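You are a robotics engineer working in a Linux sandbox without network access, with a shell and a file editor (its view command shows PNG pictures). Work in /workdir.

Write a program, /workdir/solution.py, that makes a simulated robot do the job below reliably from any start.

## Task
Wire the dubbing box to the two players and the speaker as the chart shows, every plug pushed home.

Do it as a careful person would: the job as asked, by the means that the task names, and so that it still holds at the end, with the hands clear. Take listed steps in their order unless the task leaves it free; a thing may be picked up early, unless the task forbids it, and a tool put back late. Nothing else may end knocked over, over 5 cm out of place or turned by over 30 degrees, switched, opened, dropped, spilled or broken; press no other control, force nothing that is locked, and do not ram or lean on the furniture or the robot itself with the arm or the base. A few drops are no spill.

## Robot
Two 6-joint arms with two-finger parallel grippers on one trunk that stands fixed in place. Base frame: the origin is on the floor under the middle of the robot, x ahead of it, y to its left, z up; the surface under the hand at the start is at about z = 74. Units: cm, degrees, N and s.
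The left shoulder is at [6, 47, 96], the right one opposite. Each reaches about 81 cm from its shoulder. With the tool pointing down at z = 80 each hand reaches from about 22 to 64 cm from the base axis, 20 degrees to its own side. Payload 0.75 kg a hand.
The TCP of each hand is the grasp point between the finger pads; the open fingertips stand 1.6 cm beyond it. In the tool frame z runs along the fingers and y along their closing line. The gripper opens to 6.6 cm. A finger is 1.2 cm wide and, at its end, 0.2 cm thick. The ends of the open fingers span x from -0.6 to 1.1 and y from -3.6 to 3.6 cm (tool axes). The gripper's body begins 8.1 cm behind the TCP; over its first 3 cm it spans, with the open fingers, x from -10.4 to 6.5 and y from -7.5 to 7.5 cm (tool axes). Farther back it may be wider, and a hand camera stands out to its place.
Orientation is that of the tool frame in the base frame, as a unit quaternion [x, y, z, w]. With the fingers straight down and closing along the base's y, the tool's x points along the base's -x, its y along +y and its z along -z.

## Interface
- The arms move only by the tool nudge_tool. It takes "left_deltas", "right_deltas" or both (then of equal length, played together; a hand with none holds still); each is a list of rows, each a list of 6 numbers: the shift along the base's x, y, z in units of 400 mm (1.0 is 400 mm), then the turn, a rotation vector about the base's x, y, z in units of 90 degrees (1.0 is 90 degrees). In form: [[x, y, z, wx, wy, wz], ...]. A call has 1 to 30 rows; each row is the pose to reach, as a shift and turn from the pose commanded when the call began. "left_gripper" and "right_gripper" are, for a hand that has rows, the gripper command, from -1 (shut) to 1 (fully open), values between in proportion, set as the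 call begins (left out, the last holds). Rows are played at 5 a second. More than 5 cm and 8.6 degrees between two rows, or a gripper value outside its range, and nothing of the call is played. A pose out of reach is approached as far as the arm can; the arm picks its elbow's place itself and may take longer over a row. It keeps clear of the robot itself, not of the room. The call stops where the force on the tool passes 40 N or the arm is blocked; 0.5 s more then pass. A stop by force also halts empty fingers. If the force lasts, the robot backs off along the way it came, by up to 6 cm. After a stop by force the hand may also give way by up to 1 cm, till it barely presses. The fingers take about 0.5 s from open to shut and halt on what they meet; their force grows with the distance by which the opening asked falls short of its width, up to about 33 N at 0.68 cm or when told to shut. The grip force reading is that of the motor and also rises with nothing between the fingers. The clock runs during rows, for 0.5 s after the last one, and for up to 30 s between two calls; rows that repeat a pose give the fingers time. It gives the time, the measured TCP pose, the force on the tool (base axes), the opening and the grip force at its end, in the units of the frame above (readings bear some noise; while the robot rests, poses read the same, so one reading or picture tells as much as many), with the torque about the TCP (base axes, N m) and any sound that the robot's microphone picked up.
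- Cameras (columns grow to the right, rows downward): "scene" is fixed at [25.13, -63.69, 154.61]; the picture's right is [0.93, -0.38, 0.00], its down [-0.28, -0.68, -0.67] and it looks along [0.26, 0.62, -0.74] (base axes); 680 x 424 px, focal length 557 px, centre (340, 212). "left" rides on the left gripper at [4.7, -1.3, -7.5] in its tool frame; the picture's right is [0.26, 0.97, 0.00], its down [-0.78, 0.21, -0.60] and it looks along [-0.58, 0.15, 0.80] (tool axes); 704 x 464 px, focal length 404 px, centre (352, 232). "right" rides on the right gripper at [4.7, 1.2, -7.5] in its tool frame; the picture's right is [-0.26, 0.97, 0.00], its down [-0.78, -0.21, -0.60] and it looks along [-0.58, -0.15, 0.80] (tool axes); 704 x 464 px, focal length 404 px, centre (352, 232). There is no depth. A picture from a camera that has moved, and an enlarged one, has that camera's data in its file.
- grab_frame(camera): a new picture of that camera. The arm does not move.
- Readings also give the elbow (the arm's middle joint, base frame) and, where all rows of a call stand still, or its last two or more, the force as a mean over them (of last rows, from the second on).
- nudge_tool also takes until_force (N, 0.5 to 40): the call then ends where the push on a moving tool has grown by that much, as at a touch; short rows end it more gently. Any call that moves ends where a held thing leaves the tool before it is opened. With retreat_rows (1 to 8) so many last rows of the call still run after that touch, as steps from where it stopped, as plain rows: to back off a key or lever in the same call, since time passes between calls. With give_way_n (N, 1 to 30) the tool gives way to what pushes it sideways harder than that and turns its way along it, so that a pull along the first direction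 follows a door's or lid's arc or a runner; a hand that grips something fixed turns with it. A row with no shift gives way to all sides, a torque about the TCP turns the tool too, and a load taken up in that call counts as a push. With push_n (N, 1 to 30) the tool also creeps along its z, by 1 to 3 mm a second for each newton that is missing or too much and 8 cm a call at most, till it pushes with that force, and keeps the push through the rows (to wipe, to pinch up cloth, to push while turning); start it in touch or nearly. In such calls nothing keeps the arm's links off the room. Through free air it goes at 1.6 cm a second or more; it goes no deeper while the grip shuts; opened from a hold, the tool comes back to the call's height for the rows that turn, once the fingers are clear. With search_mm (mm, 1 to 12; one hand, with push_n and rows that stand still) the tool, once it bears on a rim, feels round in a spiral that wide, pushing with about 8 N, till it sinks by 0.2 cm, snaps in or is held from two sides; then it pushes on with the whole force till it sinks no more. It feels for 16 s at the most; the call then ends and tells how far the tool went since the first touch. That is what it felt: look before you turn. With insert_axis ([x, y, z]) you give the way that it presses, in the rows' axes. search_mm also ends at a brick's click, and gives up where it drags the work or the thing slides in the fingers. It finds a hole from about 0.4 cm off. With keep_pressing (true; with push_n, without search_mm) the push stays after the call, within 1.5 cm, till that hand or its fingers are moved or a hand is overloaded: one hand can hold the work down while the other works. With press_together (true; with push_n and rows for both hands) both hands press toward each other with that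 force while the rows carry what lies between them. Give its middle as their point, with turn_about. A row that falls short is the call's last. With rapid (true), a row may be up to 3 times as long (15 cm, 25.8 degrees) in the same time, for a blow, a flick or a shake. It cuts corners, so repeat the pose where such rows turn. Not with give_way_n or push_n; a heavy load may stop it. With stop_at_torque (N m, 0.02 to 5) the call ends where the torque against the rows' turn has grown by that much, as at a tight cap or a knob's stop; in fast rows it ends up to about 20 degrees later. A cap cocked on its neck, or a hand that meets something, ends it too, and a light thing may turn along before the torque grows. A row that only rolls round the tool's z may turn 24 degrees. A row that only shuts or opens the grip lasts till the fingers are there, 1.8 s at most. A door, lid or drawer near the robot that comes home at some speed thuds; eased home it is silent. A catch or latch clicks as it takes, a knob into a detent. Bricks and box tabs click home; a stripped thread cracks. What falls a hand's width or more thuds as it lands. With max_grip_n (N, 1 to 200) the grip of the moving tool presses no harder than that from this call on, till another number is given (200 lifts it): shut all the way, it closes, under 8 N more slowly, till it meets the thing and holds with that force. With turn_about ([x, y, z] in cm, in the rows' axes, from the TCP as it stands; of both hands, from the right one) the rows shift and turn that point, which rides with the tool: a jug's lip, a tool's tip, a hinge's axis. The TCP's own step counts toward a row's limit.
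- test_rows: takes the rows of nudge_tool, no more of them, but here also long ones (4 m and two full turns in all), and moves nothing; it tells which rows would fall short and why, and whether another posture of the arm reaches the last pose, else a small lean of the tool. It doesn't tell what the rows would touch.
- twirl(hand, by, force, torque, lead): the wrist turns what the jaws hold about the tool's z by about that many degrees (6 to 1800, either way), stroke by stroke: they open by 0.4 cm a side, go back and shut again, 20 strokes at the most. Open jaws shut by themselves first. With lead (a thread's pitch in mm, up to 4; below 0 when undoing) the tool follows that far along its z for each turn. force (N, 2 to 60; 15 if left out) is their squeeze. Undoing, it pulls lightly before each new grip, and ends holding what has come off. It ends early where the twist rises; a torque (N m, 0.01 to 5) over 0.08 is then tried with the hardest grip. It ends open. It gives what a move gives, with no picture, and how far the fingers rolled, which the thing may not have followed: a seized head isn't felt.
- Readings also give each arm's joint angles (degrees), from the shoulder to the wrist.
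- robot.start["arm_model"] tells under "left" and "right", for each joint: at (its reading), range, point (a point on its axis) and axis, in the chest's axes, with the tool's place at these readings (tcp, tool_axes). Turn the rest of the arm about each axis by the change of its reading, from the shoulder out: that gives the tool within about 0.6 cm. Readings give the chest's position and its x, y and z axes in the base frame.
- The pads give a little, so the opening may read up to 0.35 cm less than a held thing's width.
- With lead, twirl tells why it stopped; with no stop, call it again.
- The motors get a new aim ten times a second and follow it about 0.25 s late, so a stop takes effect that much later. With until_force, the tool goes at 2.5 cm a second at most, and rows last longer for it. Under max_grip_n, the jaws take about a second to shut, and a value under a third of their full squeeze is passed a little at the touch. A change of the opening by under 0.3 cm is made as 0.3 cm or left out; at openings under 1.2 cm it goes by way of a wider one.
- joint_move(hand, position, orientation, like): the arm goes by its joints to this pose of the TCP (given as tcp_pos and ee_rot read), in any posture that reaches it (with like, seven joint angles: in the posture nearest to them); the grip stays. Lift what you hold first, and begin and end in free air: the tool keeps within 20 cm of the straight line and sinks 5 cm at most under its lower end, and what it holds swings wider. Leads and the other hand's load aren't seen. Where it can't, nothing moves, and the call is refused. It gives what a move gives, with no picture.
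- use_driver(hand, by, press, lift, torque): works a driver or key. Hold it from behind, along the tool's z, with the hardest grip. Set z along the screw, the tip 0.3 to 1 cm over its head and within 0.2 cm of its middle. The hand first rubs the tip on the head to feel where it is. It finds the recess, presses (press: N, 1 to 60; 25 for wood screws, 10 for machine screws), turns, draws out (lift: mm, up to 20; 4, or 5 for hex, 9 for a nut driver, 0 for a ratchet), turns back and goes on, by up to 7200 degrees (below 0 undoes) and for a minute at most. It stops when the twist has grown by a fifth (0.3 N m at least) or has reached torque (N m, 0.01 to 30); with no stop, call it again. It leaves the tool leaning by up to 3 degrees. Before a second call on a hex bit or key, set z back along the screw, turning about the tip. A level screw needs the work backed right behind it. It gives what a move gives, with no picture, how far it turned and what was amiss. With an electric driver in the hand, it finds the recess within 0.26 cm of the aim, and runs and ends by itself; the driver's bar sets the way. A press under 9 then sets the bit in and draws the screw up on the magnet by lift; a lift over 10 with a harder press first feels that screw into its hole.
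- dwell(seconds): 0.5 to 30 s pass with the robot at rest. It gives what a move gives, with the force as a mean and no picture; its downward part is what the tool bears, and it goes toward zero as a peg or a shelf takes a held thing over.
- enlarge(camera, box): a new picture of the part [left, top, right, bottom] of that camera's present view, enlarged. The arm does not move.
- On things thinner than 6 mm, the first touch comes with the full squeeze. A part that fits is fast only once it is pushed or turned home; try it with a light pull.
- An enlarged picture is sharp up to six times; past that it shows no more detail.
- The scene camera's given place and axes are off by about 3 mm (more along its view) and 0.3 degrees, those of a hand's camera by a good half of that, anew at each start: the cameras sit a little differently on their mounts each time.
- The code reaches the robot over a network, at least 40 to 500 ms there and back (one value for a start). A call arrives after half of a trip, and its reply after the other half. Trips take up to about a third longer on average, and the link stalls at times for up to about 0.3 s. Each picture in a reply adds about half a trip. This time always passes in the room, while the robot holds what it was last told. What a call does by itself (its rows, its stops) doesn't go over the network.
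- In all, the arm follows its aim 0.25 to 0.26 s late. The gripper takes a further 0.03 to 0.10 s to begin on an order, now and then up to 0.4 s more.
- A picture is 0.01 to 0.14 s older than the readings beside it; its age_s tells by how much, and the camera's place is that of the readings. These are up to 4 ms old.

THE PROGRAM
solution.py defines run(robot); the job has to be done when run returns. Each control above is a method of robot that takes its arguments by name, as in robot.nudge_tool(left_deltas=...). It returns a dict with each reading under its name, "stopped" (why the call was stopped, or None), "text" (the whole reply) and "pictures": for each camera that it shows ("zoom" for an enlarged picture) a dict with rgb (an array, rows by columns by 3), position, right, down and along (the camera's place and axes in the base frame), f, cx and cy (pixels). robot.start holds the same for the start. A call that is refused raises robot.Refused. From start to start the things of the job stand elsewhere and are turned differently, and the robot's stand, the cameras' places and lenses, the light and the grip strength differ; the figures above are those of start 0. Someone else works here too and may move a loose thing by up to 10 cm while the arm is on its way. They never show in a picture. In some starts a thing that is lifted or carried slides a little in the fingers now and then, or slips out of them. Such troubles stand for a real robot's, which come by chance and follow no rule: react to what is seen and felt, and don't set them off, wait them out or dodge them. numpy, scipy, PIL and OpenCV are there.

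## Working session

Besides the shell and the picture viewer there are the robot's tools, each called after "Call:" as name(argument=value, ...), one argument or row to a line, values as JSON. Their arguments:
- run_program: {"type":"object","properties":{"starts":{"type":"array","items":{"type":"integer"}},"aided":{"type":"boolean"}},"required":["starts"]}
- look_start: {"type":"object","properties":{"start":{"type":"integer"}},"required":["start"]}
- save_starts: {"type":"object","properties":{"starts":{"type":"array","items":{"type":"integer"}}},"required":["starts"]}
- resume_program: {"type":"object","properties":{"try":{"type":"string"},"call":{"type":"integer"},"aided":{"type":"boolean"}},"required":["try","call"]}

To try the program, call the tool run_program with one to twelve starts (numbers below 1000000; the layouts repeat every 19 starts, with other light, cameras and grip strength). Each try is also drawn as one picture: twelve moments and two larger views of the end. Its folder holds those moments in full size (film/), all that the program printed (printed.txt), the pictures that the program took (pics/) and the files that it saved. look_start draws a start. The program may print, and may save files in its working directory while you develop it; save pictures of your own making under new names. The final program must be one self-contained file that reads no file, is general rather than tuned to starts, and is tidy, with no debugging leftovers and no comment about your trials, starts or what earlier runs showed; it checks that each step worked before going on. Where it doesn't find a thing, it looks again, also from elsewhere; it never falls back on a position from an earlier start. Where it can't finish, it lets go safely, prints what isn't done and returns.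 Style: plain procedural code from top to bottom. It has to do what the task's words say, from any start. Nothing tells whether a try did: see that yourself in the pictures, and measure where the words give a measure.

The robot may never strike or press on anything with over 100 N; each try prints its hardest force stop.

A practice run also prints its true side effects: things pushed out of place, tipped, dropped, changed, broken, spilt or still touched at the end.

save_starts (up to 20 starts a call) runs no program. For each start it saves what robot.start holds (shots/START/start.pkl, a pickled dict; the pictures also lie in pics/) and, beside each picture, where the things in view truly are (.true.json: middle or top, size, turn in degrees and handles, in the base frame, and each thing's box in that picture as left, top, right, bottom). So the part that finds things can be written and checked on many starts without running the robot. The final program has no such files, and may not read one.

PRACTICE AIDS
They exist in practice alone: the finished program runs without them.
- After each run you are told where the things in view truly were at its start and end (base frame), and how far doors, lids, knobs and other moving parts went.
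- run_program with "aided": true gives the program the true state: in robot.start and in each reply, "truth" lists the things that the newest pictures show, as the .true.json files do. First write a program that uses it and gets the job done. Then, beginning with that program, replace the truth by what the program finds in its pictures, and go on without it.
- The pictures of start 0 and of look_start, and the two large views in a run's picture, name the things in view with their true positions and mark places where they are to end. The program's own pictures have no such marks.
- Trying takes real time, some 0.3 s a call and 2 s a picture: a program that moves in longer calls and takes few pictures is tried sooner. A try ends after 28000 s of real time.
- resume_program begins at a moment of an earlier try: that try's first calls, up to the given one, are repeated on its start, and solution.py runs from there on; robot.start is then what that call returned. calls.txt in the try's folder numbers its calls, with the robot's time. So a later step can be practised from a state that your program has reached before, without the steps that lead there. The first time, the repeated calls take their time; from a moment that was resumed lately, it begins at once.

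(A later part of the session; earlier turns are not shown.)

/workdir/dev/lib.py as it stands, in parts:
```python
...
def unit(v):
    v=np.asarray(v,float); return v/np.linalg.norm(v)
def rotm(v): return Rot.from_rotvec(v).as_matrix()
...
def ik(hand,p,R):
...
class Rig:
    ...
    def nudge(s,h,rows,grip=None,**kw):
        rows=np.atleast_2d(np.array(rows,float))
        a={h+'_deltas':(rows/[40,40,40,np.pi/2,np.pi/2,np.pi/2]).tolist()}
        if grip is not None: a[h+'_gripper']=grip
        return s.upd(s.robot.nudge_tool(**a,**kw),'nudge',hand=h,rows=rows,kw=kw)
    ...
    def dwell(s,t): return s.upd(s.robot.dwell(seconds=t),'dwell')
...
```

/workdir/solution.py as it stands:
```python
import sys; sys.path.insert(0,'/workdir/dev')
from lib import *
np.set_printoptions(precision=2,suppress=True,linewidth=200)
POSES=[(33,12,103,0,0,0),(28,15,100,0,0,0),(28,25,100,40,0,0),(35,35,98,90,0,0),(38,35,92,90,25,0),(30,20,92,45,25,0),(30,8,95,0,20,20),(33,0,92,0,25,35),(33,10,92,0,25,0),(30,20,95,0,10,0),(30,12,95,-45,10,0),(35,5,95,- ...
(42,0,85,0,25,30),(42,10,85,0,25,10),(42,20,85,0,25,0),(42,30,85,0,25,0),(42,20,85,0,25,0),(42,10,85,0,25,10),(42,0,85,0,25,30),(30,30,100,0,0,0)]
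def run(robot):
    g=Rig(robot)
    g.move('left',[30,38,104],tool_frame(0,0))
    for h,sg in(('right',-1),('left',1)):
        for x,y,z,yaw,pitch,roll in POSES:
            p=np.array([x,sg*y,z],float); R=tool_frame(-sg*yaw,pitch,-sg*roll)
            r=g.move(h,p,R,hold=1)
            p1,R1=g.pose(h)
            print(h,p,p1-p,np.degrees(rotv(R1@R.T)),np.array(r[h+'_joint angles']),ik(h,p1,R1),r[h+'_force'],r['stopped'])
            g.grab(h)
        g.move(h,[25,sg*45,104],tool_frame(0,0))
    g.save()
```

```bash
cd /workdir/dev; cat > t3.py <<'E'
import pickle,sys
from lib import *
from scipy.optimize import differential_evolution, least_squares
np.set_printoptions(precision=2,suppress=True,linewidth=200)
S0=np.array([31,15,10.5,2.5,-1.5,-5.5,-9.5,-13.5,-17.5,-27.3,-31.7,-36.1]); SG=np.array([1,-1,-1]+[1]*9)
for s in (0,6,8):
  am,V=pickle.load(open(f'cal{s}.pkl','rb')); O=[]
  for i,v in enumerate(V):
    p=v['pic']; M=np.stack([p['right'],p['down'],p['along']],1)
    for d in v['D']:
        n=np.r_[(d['uv']-[p['cx'],p['cy']])/p['f'],1]
        P=(np.eye(3)-np.outer(unit(n),unit(n)))@np.vstack([d['A']/p['f'],[0,0]])/np.linalg.norm(n)
        c=unit(n)*0.85/np.linalg.svd(P)[1][0]
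        X=p['position']+M@c
        if 42<X[0]<64 and 74<X[2]<84: O.append((i,v['hand']=='left',p['position'],M,c,d))
  hd=np.array([o[1] for o in O]).astype(int); C=np.array([o[2] for o in O]); M=np.array([o[3] for o in O]); c=np.array([o[4] for o in O]); sg=np.array([o[5]['sign'] for o in O])
  def dist(x):
    S=np.stack([x[0]-np.sin(x[2])*S0,x[1]+np.cos(x[2])*S0,S0*0+x[3]],1)
    X=C+np.einsum('nij,njk,nk->ni',M,rotm(x[4:].reshape(2,3))[hd],c)
    return np.linalg.norm(X[:,None]-S,axis=2)+100*(sg[:,None]!=SG)
  r=differential_evolution(lambda x: np.minimum(dist(x).min(1),5).sum(),[(45,62),(-12,12),(-.2,.2),(77,81)]+[(-.12,.12)]*6,seed=0,maxiter=200)
  D=dist(r.x); print(s,r.x[:2],np.degrees(r.x[2]),r.x[3],np.degrees(r.x[4:]),np.percentile(D.min(1),[50,90,99]),len(D))
  pickle.dump((am,V,[(o[0],k,o[5]) for o,k,m in zip(O,D.argmin(1),D.min(1)) if m<2],r.x),open(f'obs{s}.pkl','wb'))
E
python3 t3.py
cat > t4.py <<'E'
import pickle,sys
from lib import *
from scipy.optimize import least_squares
np.set_printoptions(precision=2,suppress=True,linewidth=200)
S0=np.array([31,15,10.5,2.5,-1.5,-5.5,-9.5,-13.5,-17.5,-27.3,-31.7,-36.1])
JJ=[0,1,3,4,5,6]
def axes(m,q):
    R=np.eye(3); t=np.zeros(3); A=[];P=[]
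    for j in JJ:
        a=unit(m['axis'][j]); p=np.array(m['point'][j])+[0,0,96]
        A.append(R@a); P.append(R@p+t)
        Q=rotm(a*np.radians(q[j]-m['at'][j])); t=R@(p-Q@p)+t; R=R@Q
    return np.array(A),np.array(P)
for s in (0,6,8):
  am,V,O,x0=pickle.load(open(f'obs{s}.pkl','rb'))
  n=len(V); hd=np.array([v['hand']=='left' for v in V]).astype(int)
  C=np.array([v['pic']['position'] for v in V]); M=np.array([np.stack([v['pic'][k] for k in('right','down','along')],1) for v in V])
  AP=[axes(am[v['hand']],v['r'][v['hand']+'_joint angles']) for v in V]; A=np.array([a for a,p in AP]); P=np.array([p for a,p in AP])
  T=np.array([v['r'][v['hand']+'_tcp_pos'] for v in V]); RT=Rot.from_quat([v['r'][v['hand']+'_ee_rot'] for v in V]).as_matrix()
  F=np.array([v['r'][v['hand']+'_force'] for v in V]); TQ=np.array([v['r'][v['hand']+'_torque'] for v in V])
  Q=np.array([v['r'][v['hand']+'_joint angles'] for v in V])[:,JJ]
  tau=np.einsum('nji,nji->nj',A,np.cross(T[:,None]-P,F[:,None])/100+TQ[:,None])
  dq=np.tanh(np.diff(Q,axis=0,prepend=Q[:1])/1.0)
  G=np.zeros((n,6))
  for j0,pt,m in((1,(P[:,1]+P[:,2])/2,0.8),(2,(P[:,2]+P[:,4])/2,0.9),(5,P[:,5],0.8)):
      g=np.einsum('nji,nji->nj',A,np.cross(pt[:,None]-P,[0,0,-9.81*m])/100); g[:,j0+1:]=0; G+=g
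  vi=np.array([o[0] for o in O]); si=np.array([o[1] for o in O]); uv=np.array([o[2]['uv'] for o in O])
  Sx=np.stack([x0[0]-np.sin(x0[2])*S0,x0[1]+np.cos(x0[2])*S0,S0*0+x0[3]],1)
  def fit(name,so,st,sc,sg,sb,half=0.5,show=False):
    sig=np.r_[[so]*6,[st]*3,[sc]*3,[sg]*6,[sb]*6]
    def res(x):
        S=x[:36].reshape(12,3); H=(x[36:-1].reshape(2,-1)*sig)[hd]
        d=np.radians(H[:,:6]+H[:,12:18]*G+H[:,18:24]*dq)
        Rt=rotm(np.einsum('nij,nj->ni',RT,np.radians(H[:,6:9])))
        c=T+np.einsum('nij,nj->ni',Rt,C-T)+np.einsum('nij,nj->ni',RT,H[:,9:12]); m=Rt@M
        for j in range(5,-1,-1):
            Rj=rotm(A[:,j]*d[:,j:j+1]); c=P[:,j]+np.einsum('nij,nj->ni',Rj,c-P[:,j]); m=Rj@m
        X=np.einsum('nji,nj->ni',m[vi],S[si]-c[vi])
        res.c=c;res.m=m
        return np.r_[((X[:,:2]/X[:,2:]*404.4*(1+x[-1]*0.005)+[352-half,232-half]-uv)/0.5).ravel(),x[36:]]
    r=least_squares(res,np.r_[Sx.ravel(),np.zeros(49)],loss='soft_l1',f_scale=4,max_nfev=40)
    e=r.fun[:2*len(O)]*0.5; print(s,name,'rms px',e.std().round(2),'med',np.median(abs(e)).round(2),'f',r.x[-1].round(2))
    if show:
        S=r.x[:36].reshape(12,3);print(S.T); print('gaps',np.linalg.norm(np.diff(S[:,:2],axis=0),axis=1)); print(r.x[36:-1].reshape(2,-1)*sig)
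  fit('tool',0,4,.5,0,0); fit('joints',3,.2,.15,0,0); fit('both',3,4,.5,0,0); fit('both+grav',3,4,.5,.5,0);fit('both+back',3,4,.5,0,.3);fit('joints all',3,.2,.15,.5,.3); fit('all',3,4,.5,.5,.3,show=True)
E
python3 t4.py
```

```text
0 [56.13 -0.29] -0.6021678600207298 79.70081689756378 [-0.3  -1.5  -1.31 -2.28  0.89 -1.34] [1.16 2.38 4.51] 211
6 [ 60.72 -12.  ] 0.43747843238542633 78.798553587176 [ 0.29  4.56 -0.52 -0.58  0.79  2.69] [1.94 5.76 9.51] 181
8 [ 50.01 -12.  ] 0.10184842534321734 77.77536612850166 [ 3.98 -1.25  3.27  1.13  1.26  3.24] [1.92 4.7  6.89] 160
0 tool rms px 5.86 med 3.12 f -19.31
0 joints rms px 0.18 med 0.12 f -0.7
0 both rms px 0.18 med 0.11 f -0.86
0 both+grav rms px 0.17 med 0.1 f -0.87
0 both+back rms px 0.17 med 0.1 f -0.79
0 joints all rms px 0.16 med 0.09 f -0.71
0 all rms px 0.16 med 0.09 f -0.81
[[ 56.05  56.03  56.04  55.95  55.92  55.87  55.84  55.82  55.78  54.98  55.14  55.21]
 [ 29.24  13.75   9.24   1.22  -2.77  -6.77 -10.76 -14.78 -18.77 -28.95 -33.5  -38.  ]
 [ 78.34  78.3   78.28  78.29  78.29  78.3   78.3   78.3   78.3   78.35  78.32  78.35]]
gaps [15.49  4.51  8.02  3.99  4.    3.99  4.02  4.   10.2   4.56  4.5 ]
[[-1.53 -0.07  0.17  3.25  1.6  -0.53  0.01 -0.15  1.45  0.01  0.15  0.15  0.   -0.   -0.04 -0.22 -0.22 -0.   -0.    0.01 -0.   -0.01  0.   -0.01]
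 [-0.47 -0.52  0.43  2.51 -0.78  0.68  0.17  0.02  0.23 -0.09  0.16  0.09  0.    0.01 -0.01 -0.03  0.03 -0.   -0.01  0.   -0.   -0.01 -0.   -0.02]]
6 tool rms px 5.95 med 0.42 f 0.79
6 joints rms px 5.56 med 0.11 f -0.34
6 both rms px 5.56 med 0.1 f -0.74
6 both+grav rms px 5.55 med 0.09 f -0.65
6 both+back rms px 5.55 med 0.08 f -0.87
6 joints all rms px 5.55 med 0.09 f -0.33
6 all rms px 5.54 med 0.08 f -0.74
[[ 83.94  60.85  65.36  60.79  60.9   60.82  60.92  60.98  61.03  60.5   60.24  59.96]
 [ 14.47  -0.21  -3.7  -12.77 -16.77 -20.75 -24.79 -28.81 -32.82 -42.6  -47.09 -51.57]
 [ 63.28  77.79  74.33  77.9   77.86  77.94  77.94  77.93  77.94  77.99  78.01  78.04]]
gaps [27.36  5.71 10.16  3.99  3.99  4.04  4.02  4.01  9.8   4.49  4.49]
[[ 0.91  0.96 -0.76 -0.59  0.04  1.44 -0.16  0.07 -0.64 -0.05 -0.    0.33  0.   -0.05  0.04  0.27  0.23  0.   -0.01  0.01  0.01 -0.    0.    0.01]
 [ 1.53  0.34 -0.24 -5.32  2.13 -0.08 -0.36  0.1   0.28  0.01  0.01  0.08 -0.    0.03 -0.06 -0.02  0.02  0.    0.01  0.   -0.02  0.01  0.04  0.05]]
8 tool rms px 5.42 med 1.26 f 9.77
8 joints rms px 5.08 med 0.26 f -0.68
8 both rms px 5.0 med 0.26 f -0.88
8 both+grav rms px 4.75 med 0.31 f -0.03
8 both+back rms px 4.65 med 0.28 f -1.18
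8 joints all rms px 4.67 med 0.28 f -1.99
8 all rms px 4.31 med 0.27 f -0.69
[[ -2.98  56.63  51.44  83.29  51.67  51.76  51.76  51.94  52.34  48.64  84.91  50.05]
 [  8.34  34.18   2.14  50.19 -10.42 -14.49 -18.55 -22.66 -27.06 -35.61 -56.6  -44.18]
 [ 86.37  66.16  79.82  67.76  79.55  79.45  79.4   79.26  78.72  81.48  46.61  80.96]]
gaps [64.96 32.46 57.65 68.36  4.07  4.06  4.12  4.41  9.32 41.9  37.  ]
[[-0.22 -1.37 -4.61  2.89 -0.91  2.77 -1.14 -1.9  -2.17  2.07  0.22  1.49 -0.   -0.2   1.11 -1.45 -0.97 -0.   -0.   -0.03 -0.06  0.02 -0.06 -0.35]
 [-1.62 -3.27  2.6  -2.86  0.54 -0.18 -0.99  0.38  2.02  0.1   0.76 -0.64  0.    0.13  0.03  0.08 -0.12  0.   -0.01 -0.21 -0.03  0.11  0.05 -0.02]]
```

```bash
cd /workdir
cd dev; cat > t5.py <<'E'
import pickle,sys
from lib import *
from scipy.optimize import least_squares
np.set_printoptions(precision=2,suppress=True,linewidth=200)
JJ=[0,1,3,4,5,6]
def axes(m,q):
    R=np.eye(3); t=np.zeros(3); A=[];P=[]
    for j in JJ:
        a=unit(m['axis'][j]); p=np.array(m['point'][j])+[0,0,96]
        A.append(R@a); P.append(R@p+t)
        Q=rotm(a*np.radians(q[j]-m['at'][j])); t=R@(p-Q@p)+t; R=R@Q
    return np.array(A),np.array(P)
for s in (0,6,8):
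  L=pickle.load(open(f'/workdir/runs/003_start{s}/log.pkl','rb')); st=L['start']
  for h in('right','left'):
    N=[e for e in L['log'] if e['kind']=='nudge' and e['hand']==h]
    tau=[];q=[]
    for e in N:
        r=e['r'];A,P=axes(st['arm_model'][h],r[h+'_joint angles']);T=np.array(r[h+'_tcp_pos'])
        tau.append(np.einsum('ji,ji->j',A,np.cross(T-P,r[h+'_force'])/100+r[h+'_torque'])); q.append(ik(h,T,Rot.from_quat(r[h+'_ee_rot']).as_matrix()))
    tau=np.array(tau);q=np.array(q)
    def err(x):
        p=np.array(st[h+'_tcp_pos'])+x[:3];R=rotm(x[3:6]/57.3)@Rot.from_quat(st[h+'_ee_rot']).as_matrix();E=[]
        for e in N:
            d=e['rows'][-1];p=p+d[:3];R=rotm(d[3:])@R;E.append(ik(h,p,R))
        return np.array(E)-q
    r=least_squares(lambda x:(err(x)+x[6:]*tau).ravel(),np.zeros(12))
    E=err(r.x); dq=np.sign(np.diff(q,axis=0)); big=abs(np.diff(q,axis=0))>2
    print(s,h,'init',r.x[:6],'deg/Nm',r.x[6:],'res',r.fun.reshape(-1,6).std(0))
    print('   +',np.array([E[1:,j][big[:,j]&(dq[:,j]>0)].mean() for j in range(6)]),np.array([E[1:,j][big[:,j]&(dq[:,j]>0)].std() for j in range(6)]),' -',np.array([E[1:,j][big[:,j]&(dq[:,j]<0)].mean() for j in range(6)]))
E
python3 t5.py
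```

```text
0 right init [ 0.03  0.02  0.64  0.9  -0.49 -0.07] deg/Nm [0.43 0.42 0.16 0.13 0.02 1.9 ] res [0.16 0.53 0.41 0.37 0.38 0.42]
   + [ 0.16 -0.12 -0.15  0.2  -0.03  0.23] [0.08 0.36 0.32 0.36 0.34 0.41]  - [-0.3  -0.81 -0.91 -0.33 -0.44 -0.27]
0 left init [ 0.15 -0.1   0.61 -0.74 -0.75 -0.01] deg/Nm [ 0.58  0.29  0.19  0.22 -0.02  3.59] res [0.27 0.53 0.29 0.33 0.26 0.41]
   + [ 0.22 -0.07 -0.09  0.06 -0.24  0.26] [0.14 0.22 0.35 0.32 0.27 0.42]  - [-0.33 -0.89 -0.9  -0.16 -0.45 -0.36]
6 right init [ 0.09 -0.07  0.47  0.8  -0.6  -0.05] deg/Nm [0.21 0.41 0.2  0.06 0.06 1.94] res [0.28 0.62 0.51 0.31 0.38 0.36]
   + [ 0.13 -0.09 -0.08  0.2  -0.09  0.12] [0.16 0.34 0.5  0.18 0.44 0.38]  - [-0.3  -0.91 -1.09 -0.19 -0.43 -0.2 ]
6 left init [ 0.1  -0.06  0.78 -1.11 -0.65  0.1 ] deg/Nm [ 0.43  0.32  0.21  0.11 -0.01  3.14] res [0.26 0.55 0.36 0.34 0.36 0.36]
   + [ 0.34 -0.01 -0.02  0.22 -0.05  0.31] [0.19 0.28 0.38 0.24 0.31 0.31]  - [-0.29 -1.01 -0.98 -0.13 -0.4  -0.22]
8 right init [-0.01  0.04  0.42  0.58 -0.54 -0.1 ] deg/Nm [ 0.28  0.59  0.24 -0.1   0.01  2.38] res [0.28 0.6  0.34 0.44 0.32 0.51]
   + [ 0.11 -0.11 -0.03  0.39 -0.13  0.23] [0.17 0.27 0.32 0.19 0.3  0.55]  - [-0.32 -1.01 -1.07 -0.06 -0.44 -0.27]
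8 left init [ 0.03 -0.14  0.7  -1.11 -0.69  0.05] deg/Nm [0.13 0.38 0.21 0.36 0.06 1.73] res [0.31 0.57 0.33 0.36 0.27 0.48]
   + [ 0.24 -0.02 -0.08  0.21 -0.31  0.27] [0.19 0.26 0.36 0.37 0.3  0.44]  - [-0.12 -0.9  -0.97 -0.17 -0.41 -0.27]
```

```bash
cd /workdir; mkdir -p src; cat > src/p1_arm.py <<'E'
import cv2
import numpy as np
from scipy import ndimage
from scipy.optimize import least_squares
from scipy.spatial.transform import Rotation

HANDS = ("left", "right")
SIDE = {"left": 1, "right": -1}
UP = np.array([0.0, 0.0, 1.0])

# The arm: lengths in cm, joint limits in the angles that forward() takes.
UPPER_ARM, FOREARM, HAND_LENGTH = 30.58, 30.0, 19.97
JOINT_LOW = np.radians([-170, -85, 8, -170, -100, -170])
JOINT_HIGH = np.radians([170, 79, 160, 170, 121, 170])
FULL_OPENING = 6.6


# ---------------------------------------------------------------- geometry

def unit(v):
    v = np.asarray(v, float)
    return v / np.linalg.norm(v, axis=-1, keepdims=True)


def turn_matrix(vector):
    return Rotation.from_rotvec(vector).as_matrix()


def turn_vector(matrix):
    return Rotation.from_matrix(matrix).as_rotvec()


def about(axis, angle):
    """Rotation matrices about the x (0), y (1) or z (2) axis."""
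    angle = np.asarray(angle, float)
    i, j = (axis + 1) % 3, (axis + 2) % 3
    m = np.zeros(angle.shape + (3, 3))
    m[..., axis, axis] = 1
    m[..., i, i] = m[..., j, j] = np.cos(angle)
    m[..., j, i] = np.sin(angle)
    m[..., i, j] = -np.sin(angle)
    return m


def wrap(angle):
    return (angle + np.pi) % (2 * np.pi) - np.pi


def level(heading):
    return np.array([np.cos(heading), np.sin(heading), 0.0])


def tool_frame(heading, lean, roll=0.0):
    """Tool axes over a level line: the fingers lean forward along it and are rolled about it."""
    return about(2, heading) @ about(0, roll) @ about(1, np.pi - lean)


def forward(arm, q):
    """TCP and tool axes for joint angles (any number of postures at once)."""
    upper = about(2, q[..., 0]) @ about(1, q[..., 1])
    fore = upper @ about(1, q[..., 2])
    tool = fore @ about(2, q[..., 3]) @ about(1, q[..., 4]) @ about(2, q[..., 5])
    reach = UPPER_ARM * upper[..., 2] + FOREARM * fore[..., 2] + HAND_LENGTH * tool[..., 2]
    return arm["shoulder"] + reach, tool


def inverse(arm, p, axes, near=None):
    """Joint angles for a tool pose; out of reach, those of the stretched arm."""
    wrist = p - HAND_LENGTH * axes[:, 2] - arm["shoulder"]
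    out = np.hypot(wrist[0], wrist[1])
    span = np.clip(np.hypot(out, wrist[2]), 1.0, UPPER_ARM + FOREARM - 1e-6)
    swing = np.arctan2(wrist[1], wrist[0])
    lift = np.arctan2(out, wrist[2]) - np.arccos((UPPER_ARM**2 + span**2 - FOREARM**2) / (2 * UPPER_ARM * span))
    bend = np.arccos((span**2 - UPPER_ARM**2 - FOREARM**2) / (2 * UPPER_ARM * FOREARM))
    m = (about(2, swing) @ about(1, lift + bend)).T @ axes
    q = np.array([swing, lift, bend, np.arctan2(m[1, 2], m[0, 2]),
                  np.arccos(np.clip(m[2, 2], -1, 1)), np.arctan2(m[2, 1], -m[2, 0])])
    if near is not None:
        flipped = np.r_[q[:3], wrap(q[3] + np.pi), -q[4], wrap(q[5] + np.pi)]
        if np.abs(flipped - near).sum() < np.abs(q - near).sum():
            return flipped
    return q


def jacobian(arm, q, point=(0, 0, 0)):
    """Shift (cm) and turn of a point of the tool for each radian of each joint."""
    p, axes = forward(arm, q + 1e-5 * np.vstack([np.zeros(6), np.eye(6)]))
    p = p + axes @ np.asarray(point, float)
    return np.hstack([p[1:] - p[0], turn_vector(axes[1:] @ axes[0].T)]).T / 1e-5


# ---------------------------------------------------------------- arms and cameras

def camera_axes(picture):
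    axes = np.stack([picture["right"], picture["down"], picture["along"]], 1)
    return Rotation.from_matrix(axes).as_matrix()


def new_arm(robot, hand):
    """All that is known about one arm. Its joint and camera errors are measured later."""
    model, picture = robot.start["arm_model"][hand], robot.start["pictures"][hand]
    chest = np.array(robot.start["chest position"])
    tool = Rotation.from_matrix(np.array(model["tool_axes"]).T).as_matrix()
    arm = {"robot": robot, "hand": hand, "side": SIDE[hand], "shoulder": chest + model["point"][1],
           "eye": tool.T @ (picture["position"] - chest - model["tcp"]),
           "eye_axes": tool.T @ camera_axes(picture), "error": np.zeros(12)}
    take_readings(arm, robot.start)
    return arm


def take_readings(arm, reply):
    hand = arm["hand"]
    read = np.array(reply[hand + "_joint angles"])[[0, 1, 3, 4, 5, 6]]
    rough = np.radians(read * [-arm["side"], 1, 1, -arm["side"], 1, -arm["side"]])
    axes = Rotation.from_quat(reply[hand + "_ee_rot"]).as_matrix()
    arm["read"] = inverse(arm, np.array(reply[hand + "_tcp_pos"]), axes, rough)
    arm["force"] = np.array(reply.get(hand + "_mean force", reply[hand + "_force"]))
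    arm["torque"] = np.array(reply[hand + "_torque"])
    arm["opening"] = reply[hand + "_opening"]
    arm["stopped"] = reply["stopped"]
    arm["told"] = reply["text"]


def joints(arm):
    return arm["read"] + arm["error"][:6]


def tool_pose(arm):
    return forward(arm, joints(arm))


def eye_pose(arm, read, error):
    """Where the hand's camera truly is at these joint readings."""
    p, axes = forward(arm, read + error[:6])
    return p + axes @ (arm["eye"] + error[6:9]), axes @ turn_matrix(error[9:]) @ arm["eye_axes"]


def place_view(view):
    arm = view["arm"]
    view["at"], view["axes"] = eye_pose(arm, view["read"], arm["error"])
    view["tool"] = forward(arm, view["read"] + arm["error"][:6])
    return view


def make_view(arm, picture):
    axes = camera_axes(picture) @ arm["eye_axes"].T
    read = inverse(arm, picture["position"] - axes @ arm["eye"], axes, arm["read"])
    return place_view({"arm": arm, "read": read, "rgb": picture["rgb"], "f": picture["f"], "opening": arm["opening"],
                       "centre": np.array([picture["cx"], picture["cy"]]) - 0.5})


def look(arm):
    return make_view(arm, arm["robot"].grab_frame(camera=arm["hand"])["pictures"][arm["hand"]])


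def project(view, points):
    local = (np.asarray(points) - view["at"]) @ view["axes"]
    return view["centre"] + view["f"] * local[..., :2] / np.maximum(local[..., 2:], 0.05)


def sample(image, pixels):
    """The image's values at fractional pixels; zero outside it."""
    flat = np.clip(pixels, -9, 9999).reshape(pixels.shape[0], -1, 2).astype(np.float32)
    return cv2.remap(image, flat, None, cv2.INTER_LINEAR).reshape(pixels.shape[:-1] + image.shape[2:])


def nudge(arm, rows, opening=None, **options):
    """Play rows of shift (cm) and turn (radians) with one arm."""
    hand = arm["hand"]
    options[hand + "_deltas"] = (np.atleast_2d(rows) / np.repeat([40, np.pi / 2], 3)).tolist()
    if opening is not None:
        options[hand + "_gripper"] = float(np.clip(2 * opening / FULL_OPENING - 1, -1, 1))
    take_readings(arm, arm["robot"].nudge_tool(**options))
    return arm["stopped"] is None


def route(arm, q, poses, step=3.0):
    """Postures along straight lines from the posture q through the poses, in small steps."""
    p, axes = forward(arm, q)
    postures = [q]
    for goal, goal_axes in poses:
        shift, turn = goal - p, turn_vector(goal_axes @ axes.T)
        count = int(np.ceil(max(np.linalg.norm(shift) / step, np.linalg.norm(turn) / np.radians(7), 1)))
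        for part in np.arange(1, count + 1) / count:
            postures.append(inverse(arm, p + part * shift, turn_matrix(part * turn) @ axes, postures[-1]))
        p, axes = goal, goal_axes
    return np.array(postures)


def follow(arm, postures, opening=None, settle=1, **options):
    """Move through true postures, the first of which is the present one."""
    p, axes = forward(arm, np.vstack([postures] + [postures[-1]] * settle) - arm["error"][:6])
    for first in range(0, len(p) - 1, 30):
        part = slice(first + 1, first + 31)
        rows = np.hstack([p[part] - p[first], turn_vector(axes[part] @ axes[first].T)])
        if not nudge(arm, rows, opening, **options):
            return False
    return True


def move(arm, *poses, step=3.0, **options):
    return follow(arm, route(arm, joints(arm), poses, step), **options)

E
cat > src/p2_sockets.py <<'E'

# ---------------------------------------------------------------- sockets and calibration

# The sockets from left to right: name, unit, place on its panel (cm to the left), light or dark collar.
SOCKETS = [("speaker INPUT", 0, 0.0, 1), ("tape LEFT", 1, 2.25, -1), ("tape RIGHT", 1, -2.25, -1)]
SOCKETS += [("port %d" % (k + 1), 2, 10.0 - 4 * k, 1) for k in range(6)]
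SOCKETS += [("video VIDEO", 3, 4.5, 1), ("video LEFT", 3, 0.0, 1), ("video RIGHT", 3, -4.5, 1)]
SOCKET_NAME = [s[0] for s in SOCKETS]
SOCKET_UNIT, SOCKET_PLACE, SOCKET_SHADE = (np.array([s[k] for s in SOCKETS]) for k in (1, 2, 3))
UNIT_PLACE = np.array([38.0, 20.3, 0.0, -24.5])     # roughly, when the units stand side by side
COLLAR_RADIUS = 0.85
SOCKET_HEIGHT = 4.0
ERROR_SPREAD = np.r_[np.radians([1.2, 0.8, 0.8, 3.5, 2.0, 2.0]), [0.15] * 3, np.radians([0.2] * 3)]
SPOKES = np.stack([np.cos(np.arange(36) * np.pi / 18), np.sin(np.arange(36) * np.pi / 18)], 1)


def fit_ellipse(points):
    """Middle, half axes (as columns) and relative roughness of the ellipse through the points."""
    middle, size, angle = cv2.fitEllipse(points.astype(np.float32))
    shape = about(2, np.radians(angle))[:2, :2] * np.maximum(np.nan_to_num(size), 0.1) / 2
    radii = np.linalg.norm((points - middle) @ np.linalg.inv(shape).T, axis=1)
    return np.array(middle), shape, radii.std()


def refine_collar(grey, middle, shape, shade):
    """The exact outline of a roughly known collar, or None if it is no collar."""
    steps = np.linspace(0.7, 1.3, 37)
    profile = shade * sample(grey, middle + steps[:, None, None] * (SPOKES @ shape.T))
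    inner, outer = np.median(profile[:3]), np.median(profile[-3:])
    contrast = inner - outer
    if contrast < max(10, (0.2 if shade > 0 else 0.38) * max(abs(inner), abs(outer))):
        return None
    drop = np.maximum(profile[:-1] - profile[1:], 0) ** 2 + 1e-9
    edge = (steps[1:] + steps[:-1]) / 2 @ drop / drop.sum(0)
    middle, shape, rough = fit_ellipse(middle + edge[:, None] * (SPOKES @ shape.T))
    hole, collar = sample(grey, middle + np.array([0.05, 0.65])[:, None, None] * (SPOKES @ shape.T))
    if not rough < 0.025 or collar.std() > 0.15 * contrast:
        return None
    if shade > 0 and collar.mean() - hole.mean() < 0.25 * contrast:
        return None
    return {"pixel": middle, "shape": shape, "shade": shade}


def find_collars(view):
    """The round collars of the empty sockets in a picture, with their places in the camera's frame."""
    grey = cv2.GaussianBlur(view["rgb"].astype(np.float32).mean(2), (0, 0), 0.7)
    found = []
    for threshold in np.geomspace(20, 235, 26):
        for shade in (1, -1):
            mask = (shade * grey > shade * threshold).astype(np.uint8)
            outlines, tree = cv2.findContours(mask, cv2.RETR_CCOMP, cv2.CHAIN_APPROX_NONE)
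            for outline, links in zip(outlines, tree[0] if outlines else []):
                if links[3] >= 0 or not 20 <= len(outline) <= 700:
                    continue
                middle, shape, rough = fit_ellipse(outline[:, 0])
                small, large = np.sort(np.linalg.norm(shape, axis=0))
                if small < max(3, 0.3 * large) or not rough * small < 0.35 + 0.024 * small:
                    continue
                if any(np.linalg.norm(middle - c["pixel"]) < 3 and c["shade"] == shade
                       and 0.7 < large / np.linalg.norm(c["shape"], axis=0).max() < 1.4 for c in found):
                    continue
                collar = refine_collar(grey, middle, shape * (1 + 0.5 / large), shade)
                if collar:
                    found.append(collar)
    for collar in found:
        ray = np.r_[(collar["pixel"] - view["centre"]) / view["f"], 1]
        across = (np.eye(3) - np.outer(unit(ray), unit(ray)))[:, :2] @ collar["shape"] / view["f"]
        collar["local"] = ray * COLLAR_RADIUS / np.linalg.norm(across, 2)
    return found


def name_collars(views, table):
    """Decide which socket each collar in the views is, and return the sockets' rough places.

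    A beam search over the views; each guess carries a linear estimate of both arms' joint errors, of the
    row of units (place, slant, stretch, height) and of each unit's own shift."""
    along = UNIT_PLACE[SOCKET_UNIT] + SOCKET_PLACE
    design = np.zeros((len(SOCKETS), 3, 25))
    design[:, :, 12:15] = np.eye(3)
    design[:, 0, 15] = design[:, 1, 16] = along
    for k, owner in enumerate(SOCKET_UNIT):
        design[k, :2, 17 + 2 * owner:19 + 2 * owner] = np.eye(2)
    mean = np.r_[np.zeros(12), 55, 0, table + SOCKET_HEIGHT, 0, 1, np.zeros(8)]
    spread = np.r_[ERROR_SPREAD[:6], ERROR_SPREAD[:6], 15, 25, 1.5, 0.25, 0.015, [0.8] * 8]
    beam = [(0.0, mean, np.diag(spread**2), [])]
    unexplained = 14.0
    for view in views:
        arm, seen = view["arm"], []
        for collar in view["collars"]:
            collar["socket"] = None
            ray = view["axes"] @ collar["local"]
            point = view["at"] + ray
            if abs(point[2] - table - SOCKET_HEIGHT) < 6 and np.linalg.norm(ray) < 52 and 30 < point[0] < 78:
                moved = np.zeros((3, 25))
                first = 6 * HANDS.index(arm["hand"])
                local = (point - view["tool"][0]) @ view["tool"][1]
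                moved[:, first:first + 6] = jacobian(arm, view["read"] + arm["error"][:6], local)[:3]
                point = point - moved[:, first:first + 6] @ arm["error"][:6]
                seen.append((collar, point, design - moved, 0.3**2 * np.eye(3) + 0.04**2 * np.outer(ray, ray)))
        for collar, point, model, noise in sorted(seen, key=lambda s: s[0]["local"][2]):
            grown = []
            for cost, mean, cov, names in beam:
                grown.append((cost + unexplained, mean, cov, names))
                miss = point - model @ mean
                doubt = model @ cov @ model.transpose(0, 2, 1) + noise
                odds = np.einsum("ki,kij,kj->k", miss, np.linalg.inv(doubt), miss)
                width = np.log(np.linalg.det(doubt) / np.linalg.det(noise))
                for k in np.flatnonzero((odds < unexplained) & (SOCKET_SHADE == collar["shade"])):
                    gain = cov @ model[k].T @ np.linalg.inv(doubt[k])
                    grown.append((cost + odds[k] + 0.5 * width[k], mean + gain @ miss[k],
                                  cov - gain @ doubt[k] @ gain.T, names + [(collar, k)]))
            beam = sorted(grown, key=lambda guess: guess[0])[:80]
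    for collar, k in beam[0][3]:
        collar["socket"] = k
    return design @ beam[0][1]


def socket_places(units, height):
    """The sockets' places for units given as rows of x, y and the heading into the panel."""
    x, y, heading = units[SOCKET_UNIT].T
    return np.stack([x - SOCKET_PLACE * np.sin(heading), y + SOCKET_PLACE * np.cos(heading),
                     np.full(len(SOCKETS), height)], 1)


def collar_misfit(eyes, eye_axes, rays, places, headings):
    """Cast the collars' outlines onto their panels: the offset, radius and ovalness of each, over its range."""
    normal = np.stack([np.cos(headings), np.sin(headings), 0 * headings], 1)
    rays = np.einsum("nij,nkj->nki", eye_axes, rays)
    depth = np.einsum("ni,ni->n", places - eyes, normal)[:, None] / np.einsum("nki,ni->nk", rays, normal)
    hits = (eyes - places)[:, None] + rays * depth[..., None]
    flat = np.einsum("nki,ni->nk", hits, np.cross(UP, normal)) + 1j * hits[..., 2]
    middle = flat.mean(1, keepdims=True)
    for _ in range(2):
        radius = np.abs(flat - middle)
        spoke = (flat - middle) / radius
        excess = radius - radius.mean(1, keepdims=True)
        middle = middle + 2 * (excess * spoke).mean(1, keepdims=True)
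    oval = 2 * (excess * spoke**2).mean(1)
    parts = [middle[:, 0].real, middle[:, 0].imag, radius.mean(1) - COLLAR_RADIUS, oval.real, oval.imag]
    return np.stack(parts, 1) / np.linalg.norm(places - eyes, axis=1)[:, None]


def outline_rays(view, collar):
    pixels = collar["pixel"] + SPOKES[::3] @ collar["shape"].T
    return np.c_[(pixels - view["centre"]) / view["f"], np.ones(len(pixels))]


def calibrate(cell):
    """Fit the arms' errors and the units' places to all collars seen so far."""
    arms, views = list(cell["arms"].values()), cell["views"]
    rough = name_collars(views, cell["table"])
    seen = [(view, c) for arm in arms for view in views if view["arm"] is arm
            for c in view["collars"] if c["socket"] is not None]
    if len(seen) < 8:
        return False
    which = np.array([c["socket"] for _, c in seen])
    rays = np.array([outline_rays(view, c) for view, c in seen])
    reads = [np.array([view["read"] for view, _ in seen if view["arm"] is arm]).reshape(-1, 6) for arm in arms]
    heading = np.arctan2(rough[-1, 0] - rough[0, 0], rough[0, 1] - rough[-1, 1])
    units = np.array([np.r_[rough[SOCKET_UNIT == k, :2].mean(0), heading] for k in range(4)])

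    def unpack(x):
        return x[:24].reshape(2, 12) * ERROR_SPREAD, units + x[24:36].reshape(4, 3) * [2, 2, 0.05], rough[0, 2] + x[36]

    def misfit(x):
        errors, placed, height = unpack(x)
        eyes, eye_axes = (np.concatenate(part) for part in zip(*map(eye_pose, arms, reads, errors)))
        off = collar_misfit(eyes, eye_axes, rays, socket_places(placed, height)[which], placed[SOCKET_UNIT[which], 2])
        return np.r_[(off / [6e-4, 6e-4, 1e-3, 4e-4, 4e-4]).ravel(), x]

    first = np.r_[np.ravel([arm["error"] / ERROR_SPREAD for arm in arms]), np.zeros(13)]
    fit = least_squares(misfit, first, loss="soft_l1", f_scale=5, max_nfev=25)
    fit = least_squares(misfit, fit.x, loss="cauchy", f_scale=4, max_nfev=25)
    errors, cell["units"], height = unpack(fit.x)
    cell["table"] = height - SOCKET_HEIGHT
    cell["sockets"] = socket_places(cell["units"], height)
    for arm, error in zip(arms, errors):
        arm["error"] = error
    for view in views:
        place_view(view)
    good = np.abs(fit.fun[:5 * len(seen)].reshape(-1, 5)).max(1) < 5
    cell["sightings"] = np.bincount(which[good], minlength=len(SOCKETS))
    cell["fit"] = (fit.fun[:5 * len(seen)].reshape(-1, 5), good, np.array([np.linalg.norm(c["local"]) for _, c in seen]), which)  #DBG
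    return good.mean() > 0.85

E
cat > build.py <<'E'
import sys,glob,re
# python3 build.py [main-file|final]
parts=sorted(glob.glob('/workdir/src/p*.py')); txt=''.join(open(p).read() for p in parts)
arg=sys.argv[1] if len(sys.argv)>1 else None
dbg=open('/workdir/src/dbg.py').read()
open('/workdir/dev/sol.py','w').write(txt+dbg)
if arg=='final':
    open('/workdir/solution.py','w').write(''.join(l for l in txt.splitlines(True) if '#DBG' not in l).rstrip()+'\n')
elif arg=='dev': open('/workdir/solution.py','w').write(txt+dbg+'\nrun=logged(run)\n')
elif arg: open('/workdir/solution.py','w').write(txt+dbg+open(arg).read()+'\nrun=logged(run)\n')
E
cat > src/dbg.py <<'E'

import pickle, time, traceback
np.set_printoptions(precision=2, suppress=True, linewidth=220)
_S = {"n": 0, "log": [], "f": None, "truth": None, "clock": 0}
def D(*a):
    a = [round(float(x), 2) if isinstance(x, (float, np.floating)) else x for x in a]
    print("[%d %.0fs]" % (_S["n"], _S["clock"]), *a, file=_S["f"], flush=True)
class _Proxy:
    def __init__(s, robot): s._r = robot; s.start = robot.start; s.Refused = robot.Refused
    def __getattr__(s, name):
        def call(**kw):
            r = getattr(s._r, name)(**kw)
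            _S["n"] += 1; _S["truth"] = r.get("truth"); _S["clock"] = r.get("clock", _S["clock"])
            e = {k: v for k, v in r.items() if k != "pictures"}
            e["pictures"] = {c: dict(p, rgb=cv2.imencode(".jpg", np.ascontiguousarray(p["rgb"][:, :, ::-1]), [1, 96, cv2.IMWRITE_JPEG_SAMPLING_FACTOR, cv2.IMWRITE_JPEG_SAMPLING_FACTOR_444])[1]) for c, p in r["pictures"].items()}
            _S["log"].append((_S["n"], name, kw, e))
            return r
        return call
def KEEP(name, value): _S["log"].append((_S["n"], "keep", name, pickle.loads(pickle.dumps(value))))
def logged(fn):
    def wrapped(robot):
        _S["f"] = open("dbg.txt", "w"); _S["truth"] = robot.start.get("truth")
        try: fn(_Proxy(robot))
        except Exception:
            D(traceback.format_exc()); raise
        finally: pickle.dump((robot.start, _S["log"]), open("log.pkl", "wb"))
    return wrapped
E
python3 build.py; cd dev; cat > t6.py <<'E'
from sol import *
class Rb: pass
for s in (0,6,8):
    L=pickle.load(open(f'/workdir/runs/003_start{s}/log.pkl','rb')); rb=Rb(); rb.start=L['start']
    for sel in (range(24),[1,2,6,9,10]):
        cell={'arms':{h:new_arm(rb,h) for h in HANDS},'table':74.,'views':[]}
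        for i,e in enumerate([e for e in L['log'] if e['kind']=='grab']):
            if i%24 not in sel: continue
            arm=cell['arms'][e['cam']]; take_readings(arm,e['r']); v=make_view(arm,e['pics'][e['cam']]); v['collars']=find_collars(v); cell['views'].append(v)
        t=time.time(); ok=calibrate(cell); F,g,r,w=cell['fit']
        print(s,ok,round(time.time()-t,1),len(g),g.mean().round(2),F[g].mean(0),F[g].std(0),'table',cell['table'].round(2),cell['sightings'])
        print('   ',(cell['units']*[1,1,57.3]).ravel(), 'radius fit',np.polyfit(r[g],F[g,2]*1e-3*r[g],1)*100)
        for a in cell['arms'].values(): print('   ',a['error']*np.r_[[57.3]*6,1,1,1,[57.3]*3])
E
python3 t6.py
```

```text
0 True 1.1 195 1.0 [-0.03 -0.    0.47 -0.05  0.  ] [1.09 0.88 0.88 0.77 0.94] table 74.25 [15 15 19 20 17 21 20 16 17 16 12  7]
    [ 56.17  29.18   0.35  56.03  11.43  -0.48  55.87  -8.81  -0.5   55.13 -33.52   1.03] radius fit [0.02 0.76]
    [ 0.49 -0.18  0.2  -2.51 -0.79 -0.44 -0.04  0.11 -0.08  0.12  0.02 -0.02]
    [-1.59 -0.17  0.13  3.24  1.52  0.89  0.15  0.16  0.16  0.01 -0.2  -0.01]
0 True 0.4 44 1.0 [ 0.    0.    0.26 -0.06 -0.16] [0.28 0.32 1.   0.71 0.78] table 74.51 [3 4 4 5 3 4 4 4 4 3 3 3]
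    [ 56.19  29.41   0.88  56.11  11.64  -0.19  56.03  -8.59  -0.31  55.34 -33.27   1.34] radius fit [-0.22 10.79]
    [ 0.6  -0.53  0.25 -2.46 -0.63 -0.51 -0.02  0.1  -0.03  0.01 -0.06 -0.02]
    [-1.48 -0.08 -0.16  3.09  1.57  0.78  0.01  0.1   0.08 -0.09 -0.12 -0.01]
6 True 1.1 152 1.0 [ 0.    0.01  0.49 -0.05  0.26] [0.69 0.68 1.15 0.68 0.6 ] table 74.52 [15 15 14 21 15 17 14 17 17  5  1  1]
    [ 56.36  15.37  13.32  60.71  -2.75   0.54  60.86 -23.02   0.39  60.14 -47.31  -3.5 ] radius fit [-0.04  3.39]
    [-1.58  0.27 -0.22  5.78  1.94  0.39 -0.24 -0.23 -0.08 -0.26  0.19  0.04]
    [ 0.73 -0.19 -0.11 -0.62  0.05  0.82  0.    0.12  0.07 -0.06  0.04 -0.01]
6 True 0.4 31 1.0 [ 0.    0.01  0.66 -0.16  0.1 ] [0.48 0.2  1.05 0.63 0.69] table 74.9 [5 2 1 4 4 4 4 3 3 1 0 0]
    [ 57.09  15.76  12.27  60.06  -1.4    1.25  60.58 -21.7    1.46  60.26 -45.93  -2.77] radius fit [-0.73 35.88]
    [-0.89 -0.22  0.01  6.02  1.64  0.72 -0.05 -0.03 -0.04  0.08 -0.1   0.01]
    [ 1.98 -0.5   0.01 -0.8  -0.15  0.77 -0.05  0.12 -0.   -0.09  0.03 -0.01]
8 True 0.9 150 1.0 [ 0.02  0.01  0.58 -0.02  0.28] [0.93 0.95 1.03 0.88 1.2 ] table 74.58 [18 14 19 19 21 15 14 10 10  6  3  1]
    [ 50.77  15.27   1.07  50.97  -2.47   0.58  51.17 -22.73   0.61  51.41 -46.8    0.16] radius fit [ 0.06 -0.1 ]
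    [-0.01 -0.09 -0.01  2.21  1.82  0.62  0.05  0.24 -0.14 -0.02  0.13 -0.03]
    [-0.53 -0.45 -0.16  3.38 -0.46  1.75  0.08  0.03 -0.05 -0.3  -0.04  0.01]
8 True 0.4 42 1.0 [ 0.02  0.01  0.57 -0.18  0.53] [0.44 0.41 1.03 0.86 1.03] table 74.64 [5 4 3 5 5 5 5 3 3 3 1 0]
    [ 50.5   15.42   0.85  50.74  -2.3    0.78  51.04 -22.55   0.8   51.35 -46.57   0.45] radius fit [-0.24 11.95]
    [-0.18 -0.21 -0.15  2.1   2.39  0.35  0.09  0.26 -0.16  0.03  0.08 -0.03]
    [-0.33 -0.58 -0.15  3.42 -0.41  1.7   0.1   0.04 -0.   -0.27 -0.04  0.01]
```

```bash
cd /workdir
python3 - <<'E'
p='/workdir/src/p2_sockets.py'; s=open(p).read()
s=s.replace("0.25, 0.015, [0.8] * 8]","0.25, 0.015, [3.5] * 2, [0.9] * 6]").replace("SOCKET_HEIGHT = 4.0","SOCKET_HEIGHT = 4.5").replace("* [2, 2, 0.05]","* [2, 2, 0.15]")
open(p,'w').write(s)
E
cat >> src/dbg.py <<'E'
def SAVE(cell, name=None):
    robots = [a.pop("robot") for a in cell["arms"].values()]
    for v in cell["views"]: v.pop("rgb", None)
    pickle.dump(cell, open("cell_%s.pkl" % (name or _S["n"]), "wb"))
    for a, r in zip(cell["arms"].values(), robots): a["robot"] = r
def LOAD(robot, path):
    cell = pickle.load(open("/workdir/runs/" + path, "rb")); r = robot.dwell(seconds=0.5)
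    for a in cell["arms"].values(): a["robot"] = robot; take_readings(a, r)
    return cell
def TRUE(colour): return [(t["centre"], t["yaw"], t["tilt"]) for t in (_S["truth"] or []) if t["name"] == colour + " plug"]
E
cat > dev/e1.py <<'E'
R_=np.radians
def survey(robot):
    cell={'arms':{h:new_arm(robot,h) for h in HANDS},'table':74.,'views':[]}
    def add(v): v['collars']=find_collars(v); cell['views'].append(v)
    for h,arm in cell['arms'].items(): add(make_view(arm,robot.start['pictures'][h]))
    for h,arm in cell['arms'].items(): move(arm,(np.array([28,arm['side']*40,102.]),tool_frame(0,0)))
    for h,arm in cell['arms'].items():
        s=arm['side']
        for x,y,z,hd,le,ro in [(28,38,97,0,10,0),(28,25,100,40,0,0),(30,20,92,45,25,0),(31,2,92,15,20,30),(30,10,95,-35,10,0),(30,22,90,0,25,-15)]:
            move(arm,(np.array([x,s*y,z],float),tool_frame(R_(-s*hd),R_(le),R_(-s*ro)))); add(look(arm))
        move(arm,(np.array([28,arm['side']*40,102.]),tool_frame(0,0)))
    ok=calibrate(cell); F,g,r,w=cell['fit']
    D(ok,len(g),g.mean(),F[g].std(0),'table',cell['table'],cell['sightings'],(cell['units']*[1,1,57.3]).ravel())
    for a in cell['arms'].values(): D('   ',a['error']*np.r_[[57.3]*6,1,1,1,[57.3]*3])
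    return cell
def zoom(arm,X,half):
    at,ax=eye_pose(arm,arm['read'],arm['error']); u=project({'at':at,'axes':ax,'f':404.4,'centre':np.array([352,232])},X)
    h=np.array([half,half*464/704]); u=np.clip(u,h,[704,464]-h)
    return make_view(arm,arm['robot'].enlarge(camera=arm['hand'],box=[int(x) for x in np.r_[u-h,u+h]])['pictures']['zoom'])
E
cat dev/e1.py > dev/e2.py; cat >> dev/e2.py <<'E'
def run(robot):
    T=TRUE('yellow'); D(T)
    cell=survey(robot); SAVE(cell)
    arm=cell['arms']['right']
    S=cell['sockets'][7]; A=tool_frame(0,R_(25),R_(30))
    move(arm,(S+[-10,0,10],A),(S+[-6,0,2],A))
    rng=np.random.default_rng(0)
    for k in range(3): q=arm['read']; nudge(arm,np.zeros((1,6))); D('zero',np.degrees(arm['read']-q),arm['force'])
    for k in range(2): q=arm['read']; take_readings(arm,robot.dwell(seconds=3)); D('dwell',np.degrees(arm['read']-q),arm['force'])
    q0=arm['read']; tot=0
    for d in [0.15]*10+[-0.15]*14+[0.15]*10:
        dq=R_(d)*np.array([1,-1,1,1,1,1]); tot+=d
        follow(arm,np.array([joints(arm),joints(arm)+dq]),settle=0); D('step',tot,np.degrees(arm['read']-q0)*[1,-1,1,1,1,1],jacobian(arm,arm['read']).T@np.r_[arm['force']/100,arm['torque']]*[1,-1,1,1,1,1])
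    c=np.array(T[1][0]); hd=R_(90+T[1][1])
    move(arm,(S+[-10,0,10],A),(c+[0,0,4],tool_frame(hd-np.pi/2,R_(-15))))
    look(arm); zoom(arm,c,110); SAVE(cell)
    A=tool_frame(hd,R_(25))
    move(arm,(c+[0,0,6],A),opening=3.0); look(arm)
    for k in range(2): move(arm,(c+[0,0,3],A))
    look(arm)
    G=c-1.0*A[:,2]
    for k in range(3): move(arm,(G,A),step=1); D('err',tool_pose(arm)[0]-G,arm['force'])
    look(arm)
    nudge(arm,np.zeros((2,6)),opening=0); D(arm['told']); D(TRUE('yellow')); look(arm)
    move(arm,(G+[0,0,6],A)); look(arm); D(TRUE('yellow'),tool_pose(arm)[0])
    S=cell['sockets'][8]; A=tool_frame(cell['units'][2,2],R_(25),R_(20))
    move(arm,(S+[-8,0,2],A)); look(arm); zoom(arm,tool_pose(arm)[0]+A[:,2],150); D(TRUE('yellow'),tool_pose(arm)[0])
    move(arm,(S+[-4,0,0]-A[:,2],A)); look(arm); robot.grab_frame(camera='scene'); D(TRUE('yellow'),tool_pose(arm)[0],S); SAVE(cell)
E
python3 build.py dev/e2.py
```

```text
(no output)
```

Call:
run_program(
  starts=[1],
  aided=true,
)

```text
start 1: the program ran to its end; ended at 108 s after 90 calls; force stops 1, the hardest at 54 N; side effects: none; picture: runs/004_start1/film.png
truly, at the start (base frame, cm): green lead middle [28.3, 4.2, 74.3]; green plug middle [25.9, 25.5, 74.6], turned 3.0 degrees; green plug middle [29.9, 25.6, 74.6], turned 3.0 degrees; white lead middle [42.1, -24.5, 74.3]; white plug middle [34.3, -12.9, 74.6], turned 27.0 degrees; white plug middle [37.8, -11.1, 74.6], turned 27.0 degrees; red lead middle [50.3, -27.8, 74.9]; red plug middle [43.6, -20.8, 74.6], turned 27.0 degrees; red plug middle [47.1, -19.0, 74.6], turned 28.0 degrees; yellow lead middle [31.2, -31.1, 74.4]; yellow plug middle [30.6, -21.3, 74.8], turned -1.0 degrees; yellow plug middle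 [34.8, -22.0, 74.6], turned -11.0 degrees; blue lead middle [44.3, 11.9, 74.3]; blue plug middle [43.5, 26.1, 74.6], turned -2.0 degrees; blue plug middle [47.5, 25.9, 74.6], turned -3.0 degrees; orange lead middle [46.4, 18.2, 74.4]
truly, at the end (base frame, cm): green lead middle [28.3, 4.2, 74.3]; green plug middle [25.9, 25.5, 74.6], turned 3.0 degrees; green plug middle [29.9, 25.6, 74.6], turned 3.0 degrees; white lead middle [42.1, -24.5, 74.3]; white plug middle [34.3, -12.9, 74.6], turned 27.0 degrees; white plug middle [37.8, -11.1, 74.6], turned 27.0 degrees; red lead middle [50.3, -27.8, 74.9]; red plug middle [43.6, -20.8, 74.6], turned 27.0 degrees; red plug middle [47.1, -19.0, 74.6], turned 28.0 degrees; yellow lead middle [30.7, -30.9, 74.4]; yellow plug middle [30.6, -21.3, 74.9], turned -1.0 degrees; yellow plug middle [33.3, -21.6, 74.6], turned -10.0 degrees; blue lead middle [44.3, 11.9, 74.3]; blue plug middle [43.5, 26.1, 74.6], turned -2.0 degrees; blue plug middle [47.5, 25.9, 74.6], turned -3.0 degrees; orange lead middle [46.4, 18.2, 74.4]
```

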